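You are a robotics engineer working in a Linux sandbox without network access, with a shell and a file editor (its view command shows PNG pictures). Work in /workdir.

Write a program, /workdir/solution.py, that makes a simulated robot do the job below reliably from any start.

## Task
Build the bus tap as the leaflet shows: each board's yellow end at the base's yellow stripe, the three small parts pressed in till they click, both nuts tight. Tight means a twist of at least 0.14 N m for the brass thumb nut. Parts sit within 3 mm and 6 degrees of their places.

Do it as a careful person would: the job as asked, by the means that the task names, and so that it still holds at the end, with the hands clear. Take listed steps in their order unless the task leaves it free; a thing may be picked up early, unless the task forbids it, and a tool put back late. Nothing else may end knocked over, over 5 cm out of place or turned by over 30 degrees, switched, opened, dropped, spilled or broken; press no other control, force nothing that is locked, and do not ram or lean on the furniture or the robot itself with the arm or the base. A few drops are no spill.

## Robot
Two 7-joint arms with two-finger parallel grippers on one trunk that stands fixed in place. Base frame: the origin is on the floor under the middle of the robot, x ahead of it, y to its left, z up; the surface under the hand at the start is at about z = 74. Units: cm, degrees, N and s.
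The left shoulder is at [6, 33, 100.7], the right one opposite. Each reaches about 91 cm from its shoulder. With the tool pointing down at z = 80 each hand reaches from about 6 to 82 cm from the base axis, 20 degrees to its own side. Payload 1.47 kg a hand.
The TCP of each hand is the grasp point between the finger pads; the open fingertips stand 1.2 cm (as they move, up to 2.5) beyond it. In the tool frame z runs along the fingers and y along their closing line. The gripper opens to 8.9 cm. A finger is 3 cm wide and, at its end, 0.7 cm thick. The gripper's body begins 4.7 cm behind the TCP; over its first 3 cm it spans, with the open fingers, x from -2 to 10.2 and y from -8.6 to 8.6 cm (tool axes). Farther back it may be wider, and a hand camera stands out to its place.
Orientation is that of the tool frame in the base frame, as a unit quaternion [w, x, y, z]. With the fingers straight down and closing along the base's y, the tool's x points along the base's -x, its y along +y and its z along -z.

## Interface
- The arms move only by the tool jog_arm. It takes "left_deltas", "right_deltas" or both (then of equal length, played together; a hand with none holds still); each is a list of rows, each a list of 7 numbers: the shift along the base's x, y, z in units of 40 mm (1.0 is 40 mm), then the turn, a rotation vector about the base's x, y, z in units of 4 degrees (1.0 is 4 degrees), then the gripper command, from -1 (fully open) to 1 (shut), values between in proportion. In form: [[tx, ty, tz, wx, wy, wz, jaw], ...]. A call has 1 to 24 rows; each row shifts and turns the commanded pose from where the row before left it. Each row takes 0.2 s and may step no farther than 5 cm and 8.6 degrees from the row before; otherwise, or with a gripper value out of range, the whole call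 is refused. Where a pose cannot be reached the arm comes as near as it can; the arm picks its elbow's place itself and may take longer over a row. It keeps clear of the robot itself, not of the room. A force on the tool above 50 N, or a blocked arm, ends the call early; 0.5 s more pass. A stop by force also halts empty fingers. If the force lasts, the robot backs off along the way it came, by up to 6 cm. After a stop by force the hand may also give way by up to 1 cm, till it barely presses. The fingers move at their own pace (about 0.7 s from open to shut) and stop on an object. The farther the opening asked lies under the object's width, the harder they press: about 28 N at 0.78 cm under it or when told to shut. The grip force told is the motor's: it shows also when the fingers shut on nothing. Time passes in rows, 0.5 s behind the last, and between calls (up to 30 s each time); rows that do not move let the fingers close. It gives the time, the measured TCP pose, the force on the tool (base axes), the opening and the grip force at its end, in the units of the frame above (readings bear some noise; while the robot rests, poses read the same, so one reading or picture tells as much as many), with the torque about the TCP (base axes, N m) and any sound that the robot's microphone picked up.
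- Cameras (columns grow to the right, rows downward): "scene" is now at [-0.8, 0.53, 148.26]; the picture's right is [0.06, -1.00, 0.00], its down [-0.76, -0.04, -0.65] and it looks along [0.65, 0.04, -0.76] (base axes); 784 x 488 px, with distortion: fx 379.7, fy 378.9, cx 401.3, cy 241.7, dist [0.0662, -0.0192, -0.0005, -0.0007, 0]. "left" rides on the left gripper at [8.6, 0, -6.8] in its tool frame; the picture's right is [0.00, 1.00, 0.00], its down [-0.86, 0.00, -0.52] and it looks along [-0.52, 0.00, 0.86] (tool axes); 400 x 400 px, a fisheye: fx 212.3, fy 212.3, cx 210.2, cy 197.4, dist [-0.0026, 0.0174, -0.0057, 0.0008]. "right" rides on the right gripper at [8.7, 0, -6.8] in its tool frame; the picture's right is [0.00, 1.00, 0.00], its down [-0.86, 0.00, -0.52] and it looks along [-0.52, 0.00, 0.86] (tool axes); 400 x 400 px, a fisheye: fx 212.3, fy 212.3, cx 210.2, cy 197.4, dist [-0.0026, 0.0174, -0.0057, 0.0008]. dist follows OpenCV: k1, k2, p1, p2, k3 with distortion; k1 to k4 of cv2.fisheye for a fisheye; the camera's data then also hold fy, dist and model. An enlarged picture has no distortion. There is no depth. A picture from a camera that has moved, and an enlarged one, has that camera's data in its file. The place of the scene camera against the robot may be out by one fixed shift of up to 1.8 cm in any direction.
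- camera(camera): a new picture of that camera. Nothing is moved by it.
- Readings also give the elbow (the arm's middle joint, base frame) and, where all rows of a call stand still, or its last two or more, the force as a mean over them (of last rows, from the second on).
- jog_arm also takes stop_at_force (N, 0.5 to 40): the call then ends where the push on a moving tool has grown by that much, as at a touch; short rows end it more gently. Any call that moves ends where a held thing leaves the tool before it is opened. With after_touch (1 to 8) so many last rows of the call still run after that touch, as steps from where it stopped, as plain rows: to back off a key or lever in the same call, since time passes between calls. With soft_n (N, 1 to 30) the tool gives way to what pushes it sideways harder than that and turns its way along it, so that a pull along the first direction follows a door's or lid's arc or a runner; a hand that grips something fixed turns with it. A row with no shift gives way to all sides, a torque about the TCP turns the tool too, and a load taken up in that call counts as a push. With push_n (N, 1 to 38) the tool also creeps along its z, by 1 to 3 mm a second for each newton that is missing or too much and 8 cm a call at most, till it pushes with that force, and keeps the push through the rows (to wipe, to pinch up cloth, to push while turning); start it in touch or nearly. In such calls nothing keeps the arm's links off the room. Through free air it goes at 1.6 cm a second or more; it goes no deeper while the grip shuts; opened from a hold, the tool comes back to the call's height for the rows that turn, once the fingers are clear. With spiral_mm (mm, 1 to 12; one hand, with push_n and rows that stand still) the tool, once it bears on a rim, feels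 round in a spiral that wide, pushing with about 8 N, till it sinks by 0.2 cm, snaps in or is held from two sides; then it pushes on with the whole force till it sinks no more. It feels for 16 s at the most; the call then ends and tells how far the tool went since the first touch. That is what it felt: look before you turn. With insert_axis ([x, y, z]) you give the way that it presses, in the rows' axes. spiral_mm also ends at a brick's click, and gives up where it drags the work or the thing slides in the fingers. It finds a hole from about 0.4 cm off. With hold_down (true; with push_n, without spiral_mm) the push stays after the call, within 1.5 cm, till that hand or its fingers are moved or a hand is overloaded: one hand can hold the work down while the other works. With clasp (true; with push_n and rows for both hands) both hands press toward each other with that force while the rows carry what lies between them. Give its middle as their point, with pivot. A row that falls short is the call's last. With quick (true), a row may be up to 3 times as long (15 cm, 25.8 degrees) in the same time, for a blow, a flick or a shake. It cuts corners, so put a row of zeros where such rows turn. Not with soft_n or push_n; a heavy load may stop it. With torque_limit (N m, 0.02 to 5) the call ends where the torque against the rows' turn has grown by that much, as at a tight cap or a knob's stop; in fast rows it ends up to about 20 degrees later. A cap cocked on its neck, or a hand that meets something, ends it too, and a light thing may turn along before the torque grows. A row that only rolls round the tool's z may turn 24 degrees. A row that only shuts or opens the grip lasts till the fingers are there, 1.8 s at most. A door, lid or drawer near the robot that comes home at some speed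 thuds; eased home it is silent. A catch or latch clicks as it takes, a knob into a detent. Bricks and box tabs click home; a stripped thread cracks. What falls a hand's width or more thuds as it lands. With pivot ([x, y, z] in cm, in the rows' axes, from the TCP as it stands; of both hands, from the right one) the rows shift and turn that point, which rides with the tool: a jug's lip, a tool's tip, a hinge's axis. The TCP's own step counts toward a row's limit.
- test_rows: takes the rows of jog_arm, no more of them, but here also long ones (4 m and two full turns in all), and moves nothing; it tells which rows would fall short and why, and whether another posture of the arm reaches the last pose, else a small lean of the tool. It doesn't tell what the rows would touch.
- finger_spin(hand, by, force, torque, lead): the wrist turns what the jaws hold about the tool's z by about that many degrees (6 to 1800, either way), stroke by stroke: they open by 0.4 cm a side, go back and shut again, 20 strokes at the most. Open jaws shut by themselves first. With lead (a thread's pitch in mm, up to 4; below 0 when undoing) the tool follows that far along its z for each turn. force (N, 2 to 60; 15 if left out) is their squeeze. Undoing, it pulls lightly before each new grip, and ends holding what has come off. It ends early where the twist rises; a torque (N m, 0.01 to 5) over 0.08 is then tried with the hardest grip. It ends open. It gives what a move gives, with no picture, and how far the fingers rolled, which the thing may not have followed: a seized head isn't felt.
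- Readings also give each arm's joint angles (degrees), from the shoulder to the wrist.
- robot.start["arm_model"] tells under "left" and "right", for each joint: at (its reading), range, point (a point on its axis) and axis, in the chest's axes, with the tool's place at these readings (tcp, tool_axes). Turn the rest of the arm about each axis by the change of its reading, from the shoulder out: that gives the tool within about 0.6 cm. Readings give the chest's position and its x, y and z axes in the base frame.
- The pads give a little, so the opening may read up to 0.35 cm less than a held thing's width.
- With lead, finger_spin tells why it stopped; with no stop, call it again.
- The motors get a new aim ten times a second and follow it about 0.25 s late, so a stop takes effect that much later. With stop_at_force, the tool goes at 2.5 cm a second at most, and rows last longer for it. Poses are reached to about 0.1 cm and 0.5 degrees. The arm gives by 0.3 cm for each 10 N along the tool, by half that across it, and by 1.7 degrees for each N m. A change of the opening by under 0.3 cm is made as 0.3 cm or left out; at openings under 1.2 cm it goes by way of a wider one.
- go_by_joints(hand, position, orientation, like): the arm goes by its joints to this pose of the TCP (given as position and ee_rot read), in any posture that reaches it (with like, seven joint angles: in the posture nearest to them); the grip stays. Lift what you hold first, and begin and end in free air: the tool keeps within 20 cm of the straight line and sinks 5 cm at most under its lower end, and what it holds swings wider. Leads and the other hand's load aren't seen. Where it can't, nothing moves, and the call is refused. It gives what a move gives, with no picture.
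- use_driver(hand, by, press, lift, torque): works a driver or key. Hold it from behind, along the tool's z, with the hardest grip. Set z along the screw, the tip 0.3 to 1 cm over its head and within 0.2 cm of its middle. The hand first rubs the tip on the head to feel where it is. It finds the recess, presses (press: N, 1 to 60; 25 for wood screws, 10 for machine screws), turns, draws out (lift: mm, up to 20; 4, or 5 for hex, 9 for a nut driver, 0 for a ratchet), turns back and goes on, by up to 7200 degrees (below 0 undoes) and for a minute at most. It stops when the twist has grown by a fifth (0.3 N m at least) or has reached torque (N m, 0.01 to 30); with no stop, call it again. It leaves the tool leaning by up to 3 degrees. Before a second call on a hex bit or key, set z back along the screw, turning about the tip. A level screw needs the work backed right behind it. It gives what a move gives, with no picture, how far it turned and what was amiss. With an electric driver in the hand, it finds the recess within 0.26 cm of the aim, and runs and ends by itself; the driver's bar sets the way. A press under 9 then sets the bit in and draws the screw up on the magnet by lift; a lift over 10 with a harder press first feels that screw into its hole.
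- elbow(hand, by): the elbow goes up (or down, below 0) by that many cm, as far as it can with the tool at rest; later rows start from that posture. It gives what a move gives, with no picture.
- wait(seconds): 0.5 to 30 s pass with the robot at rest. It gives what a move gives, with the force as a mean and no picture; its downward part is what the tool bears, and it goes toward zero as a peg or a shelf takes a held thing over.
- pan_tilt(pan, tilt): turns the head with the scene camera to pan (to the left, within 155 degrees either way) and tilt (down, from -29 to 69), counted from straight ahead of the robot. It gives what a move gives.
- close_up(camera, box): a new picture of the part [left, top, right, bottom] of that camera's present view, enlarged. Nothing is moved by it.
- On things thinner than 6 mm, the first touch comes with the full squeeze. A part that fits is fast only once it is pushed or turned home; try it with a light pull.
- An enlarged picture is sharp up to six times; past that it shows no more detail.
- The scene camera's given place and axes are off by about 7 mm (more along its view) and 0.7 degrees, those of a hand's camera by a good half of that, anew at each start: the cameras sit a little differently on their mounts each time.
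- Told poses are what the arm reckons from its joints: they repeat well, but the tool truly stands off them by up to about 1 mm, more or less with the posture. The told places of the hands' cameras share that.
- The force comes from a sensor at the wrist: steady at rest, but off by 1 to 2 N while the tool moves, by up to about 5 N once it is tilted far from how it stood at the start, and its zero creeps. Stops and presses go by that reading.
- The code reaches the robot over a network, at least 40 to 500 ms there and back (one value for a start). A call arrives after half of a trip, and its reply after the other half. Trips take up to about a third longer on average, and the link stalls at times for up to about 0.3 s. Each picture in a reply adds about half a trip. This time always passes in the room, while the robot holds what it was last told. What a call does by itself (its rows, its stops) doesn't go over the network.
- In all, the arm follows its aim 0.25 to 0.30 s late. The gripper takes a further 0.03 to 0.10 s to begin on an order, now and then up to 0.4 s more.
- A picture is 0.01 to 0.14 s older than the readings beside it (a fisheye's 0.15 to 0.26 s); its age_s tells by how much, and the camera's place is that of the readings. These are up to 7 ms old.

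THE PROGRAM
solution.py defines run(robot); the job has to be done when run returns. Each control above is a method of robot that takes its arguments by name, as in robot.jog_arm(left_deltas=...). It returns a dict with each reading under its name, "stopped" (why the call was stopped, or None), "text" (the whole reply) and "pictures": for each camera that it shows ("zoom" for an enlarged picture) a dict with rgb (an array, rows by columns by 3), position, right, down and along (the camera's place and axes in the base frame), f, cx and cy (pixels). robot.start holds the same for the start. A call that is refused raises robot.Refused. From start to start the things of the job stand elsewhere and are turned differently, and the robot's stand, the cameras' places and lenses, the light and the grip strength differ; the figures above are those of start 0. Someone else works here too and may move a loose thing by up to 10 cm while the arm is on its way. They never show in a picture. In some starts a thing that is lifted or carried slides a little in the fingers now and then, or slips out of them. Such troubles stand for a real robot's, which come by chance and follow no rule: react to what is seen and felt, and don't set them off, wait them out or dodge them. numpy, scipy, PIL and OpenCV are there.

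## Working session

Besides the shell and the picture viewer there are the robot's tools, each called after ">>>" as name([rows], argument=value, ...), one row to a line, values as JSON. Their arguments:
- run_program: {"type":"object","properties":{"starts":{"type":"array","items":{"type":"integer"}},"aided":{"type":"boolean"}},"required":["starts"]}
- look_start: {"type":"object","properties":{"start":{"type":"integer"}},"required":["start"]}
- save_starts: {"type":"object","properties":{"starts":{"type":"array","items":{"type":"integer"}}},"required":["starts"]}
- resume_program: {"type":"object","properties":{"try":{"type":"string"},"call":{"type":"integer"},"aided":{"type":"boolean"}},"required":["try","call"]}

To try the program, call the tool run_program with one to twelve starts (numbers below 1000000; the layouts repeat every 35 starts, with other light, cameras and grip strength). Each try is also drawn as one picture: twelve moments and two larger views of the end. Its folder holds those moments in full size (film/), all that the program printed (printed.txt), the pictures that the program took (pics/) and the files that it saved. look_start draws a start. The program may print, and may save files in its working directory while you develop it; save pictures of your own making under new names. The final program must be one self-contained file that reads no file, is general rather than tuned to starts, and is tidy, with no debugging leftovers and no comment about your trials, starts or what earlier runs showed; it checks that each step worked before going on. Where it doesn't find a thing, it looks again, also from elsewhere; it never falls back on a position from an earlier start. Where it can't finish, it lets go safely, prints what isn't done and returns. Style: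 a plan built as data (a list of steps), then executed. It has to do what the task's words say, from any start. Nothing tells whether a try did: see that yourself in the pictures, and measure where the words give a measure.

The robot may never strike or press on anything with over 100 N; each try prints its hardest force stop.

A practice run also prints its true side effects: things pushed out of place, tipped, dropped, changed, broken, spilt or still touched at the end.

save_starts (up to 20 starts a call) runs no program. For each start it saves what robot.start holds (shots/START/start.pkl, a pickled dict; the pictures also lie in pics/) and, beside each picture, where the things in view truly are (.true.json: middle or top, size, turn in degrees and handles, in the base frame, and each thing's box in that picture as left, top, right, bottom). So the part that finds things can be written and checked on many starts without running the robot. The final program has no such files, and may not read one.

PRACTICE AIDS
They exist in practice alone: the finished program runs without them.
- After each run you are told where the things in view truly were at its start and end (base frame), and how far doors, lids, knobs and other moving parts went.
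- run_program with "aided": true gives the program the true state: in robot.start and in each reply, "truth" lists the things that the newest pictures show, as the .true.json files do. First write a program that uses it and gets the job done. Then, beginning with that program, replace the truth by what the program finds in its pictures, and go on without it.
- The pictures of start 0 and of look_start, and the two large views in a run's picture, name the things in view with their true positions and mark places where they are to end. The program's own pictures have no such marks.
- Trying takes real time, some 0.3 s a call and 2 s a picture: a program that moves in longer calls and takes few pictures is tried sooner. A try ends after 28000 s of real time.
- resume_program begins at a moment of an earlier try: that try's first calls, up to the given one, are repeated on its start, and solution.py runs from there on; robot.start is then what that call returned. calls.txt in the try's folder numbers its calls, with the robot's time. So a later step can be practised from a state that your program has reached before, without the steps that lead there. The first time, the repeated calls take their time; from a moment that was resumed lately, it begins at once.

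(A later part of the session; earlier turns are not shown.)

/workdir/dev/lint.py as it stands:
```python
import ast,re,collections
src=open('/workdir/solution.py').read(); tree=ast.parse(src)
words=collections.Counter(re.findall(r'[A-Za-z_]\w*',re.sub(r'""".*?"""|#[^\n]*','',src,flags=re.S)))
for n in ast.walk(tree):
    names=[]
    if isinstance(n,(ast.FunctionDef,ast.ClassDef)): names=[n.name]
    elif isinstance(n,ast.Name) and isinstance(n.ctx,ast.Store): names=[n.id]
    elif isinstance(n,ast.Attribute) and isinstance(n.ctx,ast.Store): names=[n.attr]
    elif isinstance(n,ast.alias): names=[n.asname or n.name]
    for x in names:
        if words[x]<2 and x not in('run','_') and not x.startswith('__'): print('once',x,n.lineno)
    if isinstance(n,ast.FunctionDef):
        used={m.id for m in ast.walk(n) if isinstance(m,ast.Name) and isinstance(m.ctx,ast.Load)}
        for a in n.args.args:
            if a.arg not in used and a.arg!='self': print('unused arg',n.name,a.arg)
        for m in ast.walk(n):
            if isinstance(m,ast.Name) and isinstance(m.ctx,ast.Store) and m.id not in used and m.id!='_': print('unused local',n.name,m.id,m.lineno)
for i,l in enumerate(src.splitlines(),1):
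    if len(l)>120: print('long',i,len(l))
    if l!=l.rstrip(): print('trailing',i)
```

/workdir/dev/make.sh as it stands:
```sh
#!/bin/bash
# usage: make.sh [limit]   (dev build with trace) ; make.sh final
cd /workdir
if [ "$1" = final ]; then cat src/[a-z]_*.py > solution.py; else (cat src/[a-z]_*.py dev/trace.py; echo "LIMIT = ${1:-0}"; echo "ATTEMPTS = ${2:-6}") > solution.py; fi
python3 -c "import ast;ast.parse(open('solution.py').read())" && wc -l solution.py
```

```bash
cd /workdir; cat src/d_vision.py
```

```text
# ---------------------------------------------------------------- vision

# hue, how far it may be off, least saturation
HUES = {"red": (1, 14, 0.45), "blue": (221, 12, 0.5), "purple": (272, 26, 0.33),
        "yellow": (44, 10, 0.47), "brass": (43, 12, 0.47), "brown": (29, 11, 0.47),
        "green": (134, 17, 0.3), "teal": (185, 13, 0.45)}
BINS = 8
# the least merits of a part that is expected, of one that is sought, and of one that a camera is gauged by
PLAUSIBLE, CONVINCING, CERTAIN = 0.5, 0.65, 0.75


def ramp(value, low, high):
    return np.clip((value - low) / (high - low), 0, 1)


def orthonormal(matrix):
    left, _, right = np.linalg.svd(matrix)
    return left @ right


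def told_pose(picture):
    axes = np.column_stack([picture["right"], picture["down"], picture["along"]])
    return frame(orthonormal(axes), picture["position"])


def whitened(rgb, white):
    """The picture without the colour cast that this white shows."""
    return np.clip(rgb * (np.mean(white) / np.asarray(white)), 0, 255).astype(np.uint8)


class View:
    """An undistorted picture, with the pose of its camera and what stood in its way."""

    def __init__(self, rgb, focal, centre, told, correction, screen=None, level=None):
        self.rgb, self.focal, self.centre = rgb, focal, np.asarray(centre, float)
        self.told, self.correction, self.screen = told, correction, screen
        self.size = np.array(rgb.shape[1::-1])
        self.smooth = cv2.GaussianBlur(rgb.astype(np.float32), (0, 0), 0.7)
        self.hsv = cv2.cvtColor(self.smooth / 255, cv2.COLOR_RGB2HSV)
        self.level = level or float(np.percentile(self.hsv[::4, ::4, 2], 70))
        self.tints = {}

    @property
    def pose(self):
        return self.told @ self.correction

    @property
    def eye(self):
        return self.pose[:3, 3]

    def project(self, points):
        local = apply(inverse(self.pose), points)
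        return self.centre + self.focal * local[..., :2] / np.maximum(local[..., 2:], 0.1)

    def on_level(self, pixels, z):
        """Where the rays through these pixels meet the height z."""
        flat = (np.asarray(pixels, float) - self.centre) / self.focal
        rays = np.concatenate([flat, np.ones_like(flat[..., :1])], -1) @ self.pose[:3, :3].T
        return self.eye + rays * (z - self.eye[2]) / np.minimum(rays[..., 2:], -0.05)

    def scale(self, point):
        """Pixels per cm at that point."""
        return self.focal / max(apply(inverse(self.pose), point)[2], 1.0)

    def inside(self, pixels, margin=0):
        return ((pixels >= margin) & (pixels <= self.size - 1 - margin)).all(-1)

    def patch(self, point, radius, scale):
        """The part round a point, resampled to that many pixels per cm."""
        factor, half = scale / self.scale(point), int(radius * scale)
        offset = half - factor * self.project(point)
        rgb = cv2.GaussianBlur(self.rgb, (0, 0), 0.4 / factor) if factor < 0.8 else self.rgb
        rgb = cv2.warpAffine(rgb, np.c_[factor * np.eye(2), offset], (2 * half + 1, 2 * half + 1),
                             borderMode=cv2.BORDER_REPLICATE)
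        return View(rgb, self.focal * factor, self.centre * factor + offset, self.told,
                    self.correction, self.screen, self.level)

    def past(self, shape):
        """The same view, knowing that this shape is in the way as well."""
        view = copy.copy(self)
        view.screen = shape if self.screen is None else self.screen + shape
        return view

    def tint(self, colour):
        """For each pixel, from 0 to 1, how well it has that colour."""
        if colour not in self.tints:
            hue, saturation, value = np.moveaxis(self.hsv, -1, 0)
            value = value / self.level
            if colour == "dark":
                match = ramp(value, 0.62, 0.42) * ramp(saturation * value, 0.3, 0.2)
            elif colour == "white":
                match = ramp(saturation, 0.27, 0.18) * ramp(value, 0.7, 0.95)
            elif colour == "gleam":
                match = np.maximum(self.tint("brass"), ramp(abs(hue - 57), 17, 12) * ramp(self.hsv[..., 2], 0.8, 0.88))
            elif colour == "grey":
                match = ramp(saturation, 0.27, 0.18) * ramp(value, 0.3, 0.45)
            else:
                middle, width, least = HUES[colour]
                match = (ramp(abs((hue - middle + 180) % 360 - 180), 1.3 * width, 0.7 * width)
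                         * ramp(saturation, least - 0.05, least + 0.05) * ramp(value, 0.08, 0.16))
            self.tints[colour] = match.astype(np.float32)
        return self.tints[colour]

    def clutter(self):
        """Which pixels show something else than the plain colours of the table and its mats."""
        light = np.log(self.smooth + 8)
        cells = np.clip(np.rint((light[..., ::2] - light[..., 1:2]) / 0.05).astype(int) + 30, 0, 60)
        cells = cells[..., 0] * 61 + cells[..., 1]
        shares = np.bincount(cells.ravel(), minlength=61 * 61).reshape(61, 61) / cells.size
        common = ndimage.maximum_filter(ndimage.gaussian_filter(shares, 0.8), 3) > 0.004
        plain = common.ravel()[cells] & (self.hsv[..., 1] > 0.2) & (self.hsv[..., 2] > 0.3 * self.level)
        return ndimage.binary_opening(~plain, np.ones((3, 3)))

    def silhouette(self, shape, pose, margin):
        """Which pixels a shape covers, grown (or shrunk) by the margin in cm."""
        mask = np.zeros(self.rgb.shape[:2], np.uint8)
        corners = apply(pose, shape.corners)
        outline = cv2.convexHull(np.rint(self.project(corners)).astype(np.int32))
        cv2.fillConvexPoly(mask, outline, 1)
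        cv2.polylines(mask, [outline], True, int(margin >= 0), max(1, int(2 * abs(margin) * self.scale(corners[0]))))
        return mask > 0

    def sample(self, image, pixels):
        pixels = np.atleast_2d(pixels).astype(np.float32)
        grid = pixels if pixels.ndim == 3 else pixels[None]
        values = cv2.remap(image, grid[..., 0], grid[..., 1], cv2.INTER_LINEAR,
                           borderMode=cv2.BORDER_REPLICATE)
        return values if pixels.ndim == 3 else values[0]

    def sees(self, points, pixels, margin=3):
        seen = self.inside(pixels, margin)
        if self.screen is not None and seen.any():
            seen[seen] = ~self.screen.hides(points[seen], self.eye, 0.06)
        return seen

    def outline(self, shape, pose):
        """A shape's visible edge points (its own frame), their pixels and the normals there."""
        points, tangents = shape.outline(apply(inverse(pose), self.eye))
        world = apply(pose, points)
        pixels = self.project(world)
        along = self.project(apply(pose, points + 0.01 * tangents)) - pixels
        seen = self.sees(world, pixels) & (np.linalg.norm(along, axis=1) > 0.002 * self.scale(pose[:3, 3]))
        return points[seen], pixels[seen], unit(along[seen, ::-1] * [1, -1])

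    def spots(self, shape, pose):
        """The pixels, colours and weights of a shape's visible spots; each colour weighs alike."""
        eye, points = apply(inverse(pose), self.eye), shape.spots[:, :3]
        facing = (unit(eye - points) * shape.spots[:, 3:]).sum(1)
        world = apply(pose, points)
        pixels = self.project(world)
        seen = (facing > 0.25) & ~shape.hides(points, eye, -0.04) & self.sees(world, pixels, 0)
        colours, weights = shape.colours[seen], facing[seen] ** 2
        for colour in set(colours):
            weights[colours == colour] /= max(weights[colours == colour].sum(), 2.0)
        return pixels[seen], colours, weights / max(weights.sum(), 1e-6)


class Match:
    """A shape's edge points, each paired with the nearest clear edge in a view."""

    def __init__(self, view, shape, pose, reach):
        self.view = view
        self.points, pixels, self.normals = view.outline(shape, pose)
        self.offsets = self.weights = np.zeros(len(pixels))
        if len(pixels):
            self.offsets, strength = self.nearest_edges(pixels, reach)
            self.weights = np.minimum(strength / 20, 1)
        self.found = pixels + self.offsets[:, None] * self.normals

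    def nearest_edges(self, pixels, reach):
        steps = np.arange(-int(reach) - 2, int(reach) + 2.1)
        lines = pixels[:, None] + steps[:, None] * self.normals[:, None]
        aside = 1.2 * (self.normals[:, ::-1] * [1, -1])[:, None]
        profile = sum(self.view.sample(self.view.smooth, lines + k * aside) for k in (-1, 0, 1)) / 3
        slope = np.linalg.norm(profile[:, 2:] - profile[:, :-2], axis=2) / 2
        before, here, after = slope[:, :-2], slope[:, 1:-1], slope[:, 2:]
        peaks = (here >= before) & (here > after) & (here > 3)
        merit = peaks * np.sqrt(here) * np.exp(-2 * (steps[2:-2] / reach) ** 2)
        best = np.arange(len(pixels)), merit.argmax(1)
        a, b, c = before[best], here[best], after[best]
        offsets = steps[2:-2][best[1]] + 0.5 * (a - c) / np.minimum(a - 2 * b + c, -1e-6)
        return np.where(peaks[best], offsets, reach), b * peaks[best]

    def misses(self, pose):
        """The pixel errors at a pose, and their slopes for nudges of the part and the camera."""
        view = self.view
        relative = inverse(view.pose) @ pose
        local = apply(relative, self.points)
        flat = local[:, :2] / local[:, 2:]
        errors = ((self.found - view.centre - view.focal * flat) * self.normals).sum(1)
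        pull = view.focal / local[:, 2:] * np.c_[self.normals, -(self.normals * flat).sum(1)]
        own = pull @ relative[:3, :3]
        return errors, np.c_[np.cross(self.points, own), own], -np.c_[np.cross(local, pull), pull]


def leeway(pose, place=(9, 9, 9), angle=(60, 60, 60), axes=np.eye(3)):
    """A belief in a pose, within so many cm along and degrees about the given axes."""
    change = np.kron(np.eye(2), axes.T @ pose[:3, :3])
    return pose, change.T @ np.diag(np.r_[np.radians(angle), place] ** -2.0) @ change


def fit(shape, pose, views, belief=None, reach=0.3):
    """Refine a pose, which is right to within the reach (cm), by the edges in the views."""
    expected, firmness = belief or leeway(pose, (1, 1, 1), (20, 20, 20))
    scales = [view.scale(pose[:3, 3]) for view in views]
    for share in (1, 0.7, 0.45, 0.3, 0.15, 0):
        reaches = [max(2.5, share * reach * scale) for scale in scales]
        matches = [Match(view, shape, pose, pixels) for view, pixels in zip(views, reaches)]
        for softness in (0.6, 0.4, 0.25):
            normal, push = firmness.copy(), -firmness @ as_step(inverse(expected) @ pose)
            for match, pixels in zip(matches, reaches):
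                errors, slopes, _ = match.misses(pose)
                weights = 0.5 * match.weights / (1 + (errors / (softness * pixels)) ** 2)
                normal += slopes.T @ (slopes * weights[:, None])
                push += slopes.T @ (errors * weights)
            pose = pose @ nudge(np.linalg.solve(normal, push))
    return pose


def support(shape, pose, views):
    """How well, from 0 to 1, the views bear out a shape's edges and its colours at a pose."""
    edges, colours = [], []
    for view in views:
        slack = max(1.2, shape.rough * view.scale(pose[:3, 3]))
        match = Match(view, shape, pose, 3 * slack)
        pixels, names, weights = view.spots(shape, pose)
        if len(match.points) < 12 or not len(pixels):
            return 0.0, 0.0
        edges.append(np.mean(ramp(match.weights, 0.1, 0.3) / (1 + (match.offsets / slack) ** 4)))
        colours.append(sum(view.sample(view.tint(name), pixels[names == name]) @ weights[names == name]
                           for name in set(names)))
    return float(np.mean(edges)), float(np.mean(colours))


def best_fit(shape, starts, views, place, angle, reaches=(0.25, 0.6)):
    """Of the fits from these starts, each within that leeway, the one that the views bear out best."""
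    poses = [fit(shape, start, views, leeway(start, place, angle), reach) for start in starts for reach in reaches]
    return max(poses, key=lambda pose: support(shape, pose, views)[0])


def edge_maps(view):
    """For each direction, how clear an edge that way lies at or beside each pixel."""
    dx, dy = (cv2.Sobel(view.smooth, cv2.CV_32F, *order) / 8 for order in ((1, 0), (0, 1)))
    xx, xy, yy = (dx * dx).sum(2), (dx * dy).sum(2), (dy * dy).sum(2)
    clear, angle = ramp(np.sqrt(xx + yy), 3, 18), 0.5 * np.arctan2(2 * xy, xx - yy)
    maps = [(clear * np.cos(angle - np.pi * k / BINS) ** 6).astype(np.float32) for k in range(BINS)]
    return [0.5 * (image + cv2.dilate(image, np.ones((3, 3), np.uint8))) for image in maps]


def slide(view, shape, poses, spread):
    """Slide each pose level, by up to the spread, to where it matches best; returns scores and poses."""
    places, size = np.array(poses)[:, :3, 3], np.linalg.norm(shape.corners, axis=1).max()
    scale, centre = np.clip(24 / size, 5.5, 16), places.mean(0)
    patch = view.patch(centre, 1.25 * (size + np.linalg.norm(places - centre, axis=1).max()) + spread + 1, scale)
    reach, names = int(np.ceil(spread * scale)), sorted(set(shape.colours))
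    maps = np.pad(np.stack(edge_maps(patch) + [patch.tint(name) for name in names]),
                  ((0, 0), (reach, reach), (reach, reach)))
    windows = np.lib.stride_tricks.sliding_window_view(maps, (2 * reach + 1,) * 2, (1, 2))
    results = []
    for pose in poses:
        _, pixels, normals = patch.outline(shape, pose)
        dots, colours, weights = patch.spots(shape, pose)
        if len(pixels) < 12 or not len(dots):
            results.append((0.0, pose))
            continue
        stride = 1 + len(pixels) // 120
        pixels, normals = pixels[::stride], normals[::stride]
        bins = np.rint(np.arctan2(normals[:, 1], normals[:, 0]) * BINS / np.pi).astype(int) % BINS
        layers = np.r_[bins, BINS + np.searchsorted(names, colours)]
        columns, rows = np.rint(np.clip(np.vstack([pixels, dots]), 0, patch.size - 1)).astype(int).T
        weights = np.r_[np.full(len(bins), 0.6 / len(bins)), 0.4 * weights].astype(np.float32)
        score = np.tensordot(weights, windows[layers, rows, columns], 1)
        offset = np.array(np.unravel_index(score.argmax(), score.shape)[::-1]) - reach
        moved = pose.copy()
        moved[:3, 3] = patch.on_level(patch.project(pose[:3, 3]) + offset, pose[2, 3])
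        results.append((float(score.max()), moved))
    return results


def search(shape, poses, views, spread):
    """Slide the poses in every view and put them where the views agree; the best come first."""
    results = []
    for pose, slid in zip(poses, zip(*(slide(view, shape, poses, spread) for view in views))):
        scores, places = [score for score, _ in slid], [moved[:3, 3] for _, moved in slid]
        rays = [unit(place - view.eye) for place, view in zip(places, views)]
        across = [np.eye(3) - np.outer(ray, ray) for ray in rays] + [0.01 * np.outer(Z, Z)]
        place = np.linalg.solve(sum(across), sum(a @ p for a, p in zip(across, [*places, pose[:3, 3]])))
        miss = sum(np.linalg.norm(a @ (p - place)) for a, p in zip(across, places))
        results.append((np.mean(scores) - 0.1 * miss, frame(pose[:3, :3], place)))
    return sorted(results, key=lambda result: -result[0])


def lettering(kind, pose, views):
    """How much better a module's top reads the right way round than the wrong way."""
    rows = np.array([[letter == "#" for letter in row] for row in LETTERING[kind.colour].split()], float)
    rows = np.pad(rows, ((2, 2), (0, 0)))
    down, across = (np.indices(rows.shape) - (np.array(rows.shape)[:, None, None] - 1) / 2) * 0.08
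    points = apply(pose, np.dstack([across, -down, np.ones_like(down)]))
    lead = 0.0
    for view in views:
        if unit(view.eye - pose[:3, 3]) @ pose[:3, 2] > 0.3:
            seen = view.sample(view.smooth, view.project(points)).min(2)
            ways = [np.corrcoef(seen.ravel() + 1e-6 * across.ravel(), way.ravel())[0, 1]
                    for way in (rows, rows[::-1, ::-1])]
            lead += ways[0] - ways[1]
    return lead


def merit(kind, pose, views):
    """How convincing, up to about 1, it is that the kind lies at the pose."""
    scores = []
    for view in views:
        seen = fit(kind.shape, pose, [view], leeway(pose, (0.05,) * 3, (0.2,) * 3), 0.12) if len(views) > 1 else pose
        edges, colours = support(kind.shape, seen, [view])
        reading = lettering(kind, seen, [view]) if kind.colour in LETTERING else 0
        scores.append(0.7 * edges + 0.3 * colours + 0.2 * reading)
    return float(np.mean(scores))


def refit(kind, pose, views, table, reach=0.2):
    """Refine the pose of a loose part; if it lies about level on the table, it is taken to."""
    pose, up = kind.tidied(fit(kind.shape, pose, views, leeway(pose, (1, 1, 0.5), (10, 10, 20)), reach))
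    upward = apply(frame(pose[:3, :3]), up)
    if angle_between(upward, Z) < 1 + 12 / kind.size and kind.holds:
        level = turned_in_place(swing(upward, Z), pose)
        if abs(level[2, 3] - table - kind.height(up)) < 0.4:
            level[2, 3] = table + kind.height(up)
        pose = fit(kind.shape, pose, views, leeway(level, (1, 1, 0.1), (0.5, 0.5, 20)), 0.1)
    return pose


def coverage(shape, poses, view):
    """For each of some rival poses, how much of what stands out from the table it accounts for."""
    masks, clutter = np.array([view.silhouette(shape, pose, 0) for pose in poses]), view.clutter()
    return ((masks & clutter).sum((1, 2)) - 0.5 * (masks & ~clutter).sum((1, 2))) / max(masks.any(0).sum(), 1)


def recognise(kind, views, place, table, spread):
    """The merit and the pose of the kind's best match near a place, however it rests or leans."""
    resting = [shift(*place[:2]) @ pose for pose in kind.resting(table, 10)]
    guesses = []
    for _, pose in search(kind.shape, resting, views, spread):
        if len(guesses) < 4 and all(gap(pose, other)[1] > 25 for other in guesses):
            guesses.append(pose)
    tilts = [turn([*axis, 0], tilt) for tilt in (10, 20, 30) for axis in ring(0, 0, 1, 8)]
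    for pose in guesses[:3]:
        leaning = [turned_in_place(tilt, pose) for tilt in tilts]
        guesses.append(search(kind.shape, leaning, views, 0.6 + 0.1 * kind.size)[0][1])
    poses = [refit(kind, pose, views, table, 0.2 + 0.03 * kind.size) for pose in guesses]
    sunk = [table - apply(pose, kind.shape.corners)[:, 2].min() for pose in poses]
    merits = [merit(kind, pose, views) for pose in poses] - 0.4 * ramp(np.array(sunk), 0.4, 1.4)
    best = np.argmax(merits + 0.4 * np.mean([coverage(kind.shape, poses, view) for view in views], 0))
    return merits[best], poses[best]


def by_collar(pose, views):
    """A nut's pose, turned over if the collar shows at the other end of its head."""
    over = pose @ shift(z=0.3) @ turn(X, 180)
    return over if support(collar_shape(), over, views)[0] > 0.4 else pose


def camera_correction(sightings, height=None):
    """From where one thing seems to lie in each view: the camera's mounting error, and the true pose."""
    first = sightings[0][1]

    def errors(values):
        correction, pose = nudge(values[:6]), first @ nudge(values[6:])
        steps = [as_step(inverse(pose) @ view.told @ correction @ inverse(view.pose) @ seen)
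                 for view, seen in sightings]
        return np.r_[(steps / np.repeat([0.004, 0.05], 3)).ravel(), values[:3] / 0.012, values[3:6] / [0.4, 0.4, 0.7],
                     0 if height is None else (pose[2, 3] - height) / 0.01]

    values = optimize.least_squares(errors, np.zeros(12), loss="soft_l1", x_scale="jac").x
    return nudge(values[:6]), first @ nudge(values[6:])


def reconciled(kind, sightings):
    """The sightings that convince, each fitted anew from where the others put the thing."""
    kept = []
    for index, (view, seen) in enumerate(sightings):
        correction, pose = camera_correction(sightings[:index] + sightings[index + 1:])
        expected = view.pose @ inverse(view.told @ correction) @ pose
        seen = best_fit(kind.shape, [seen, expected], [view], (2, 2, 2), (5, 5, 10))
        if merit(kind, seen, [view]) > CERTAIN:
            kept.append((view, seen))
    return kept


def held_pose(kind, view, tool, expected, pivot):
    """The pose of a part between the pads, where it may have slid down or turned; None if it isn't there.

    One view shows well in which direction it lies but not how far off, so that follows from the grip.
    """
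    def fitted(drop, angle):
        start = shift(z=-drop) @ turned_in_place(turn(tool[:3, 1], angle), expected, pivot)
        belief = leeway(start, (0.2, 0.05, 0.2), (0.3, 4 if angle else 0.4, 0.7), tool[:3, :3])
        pose = fit(kind.shape, start, [view], belief, 0.2)
        likely = (0.1 if drop else 0.2) if not angle else (0 if gap(pose, expected)[1] > 4 else -1)
        return support(kind.shape, pose, [view])[0] + likely - 0.2 * gap(pose, start)[0], pose

    score, seen = max(itertools.starmap(fitted, itertools.product((-0.3, 0, 0.3, 0.6), (-16, -8, 0, 8, 16))),
                      key=lambda result: result[0])
    if kind.round:
        seen = turned_in_place(swing(expected[:3, 2], seen[:3, 2]), frame(expected[:3, :3], seen[:3, 3]))
    towards = turned_in_place(frame(seen[:3, :3] @ expected[:3, :3].T), expected, pivot)[:3, 3] - view.eye
    ray = unit(seen[:3, 3] - view.eye)
    slid = 2 * max(0, np.linalg.norm(np.cross(towards, ray)) - 0.1)
    weighted = ray / [0.06 ** 2, 0.06 ** 2, 0.06 ** 2 + slid ** 2]
    return frame(seen[:3, :3], view.eye + ray * (weighted @ towards) / (weighted @ ray)) if score > 0.5 else None
```

```bash
cd /workdir; dev/make.sh final && python3 dev/lint.py; cp solution.py /tmp/solution_final_a.py; grep -nE 'open\(|pickle|truth|_say|import ' solution.py; awk 'length > 120' solution.py | wc -l
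```

```text
2067 solution.py
once row 724
once letter 724
7:import contextlib
8:import copy
9:import functools
10:import itertools
11:from dataclasses import dataclass
13:import cv2
14:import numpy as np
15:from scipy import ndimage, optimize
16:from scipy.spatial.transform import Rotation
1089:    def open(self, width):
1762:        hand.open(opening)
1787:            hand.open(grip.opening)
1797:            hand.open(hand.width + 0.8)
1824:        taker.open(grip.opening)
1835:            empty.open(empty.width + 1.5)
0
```

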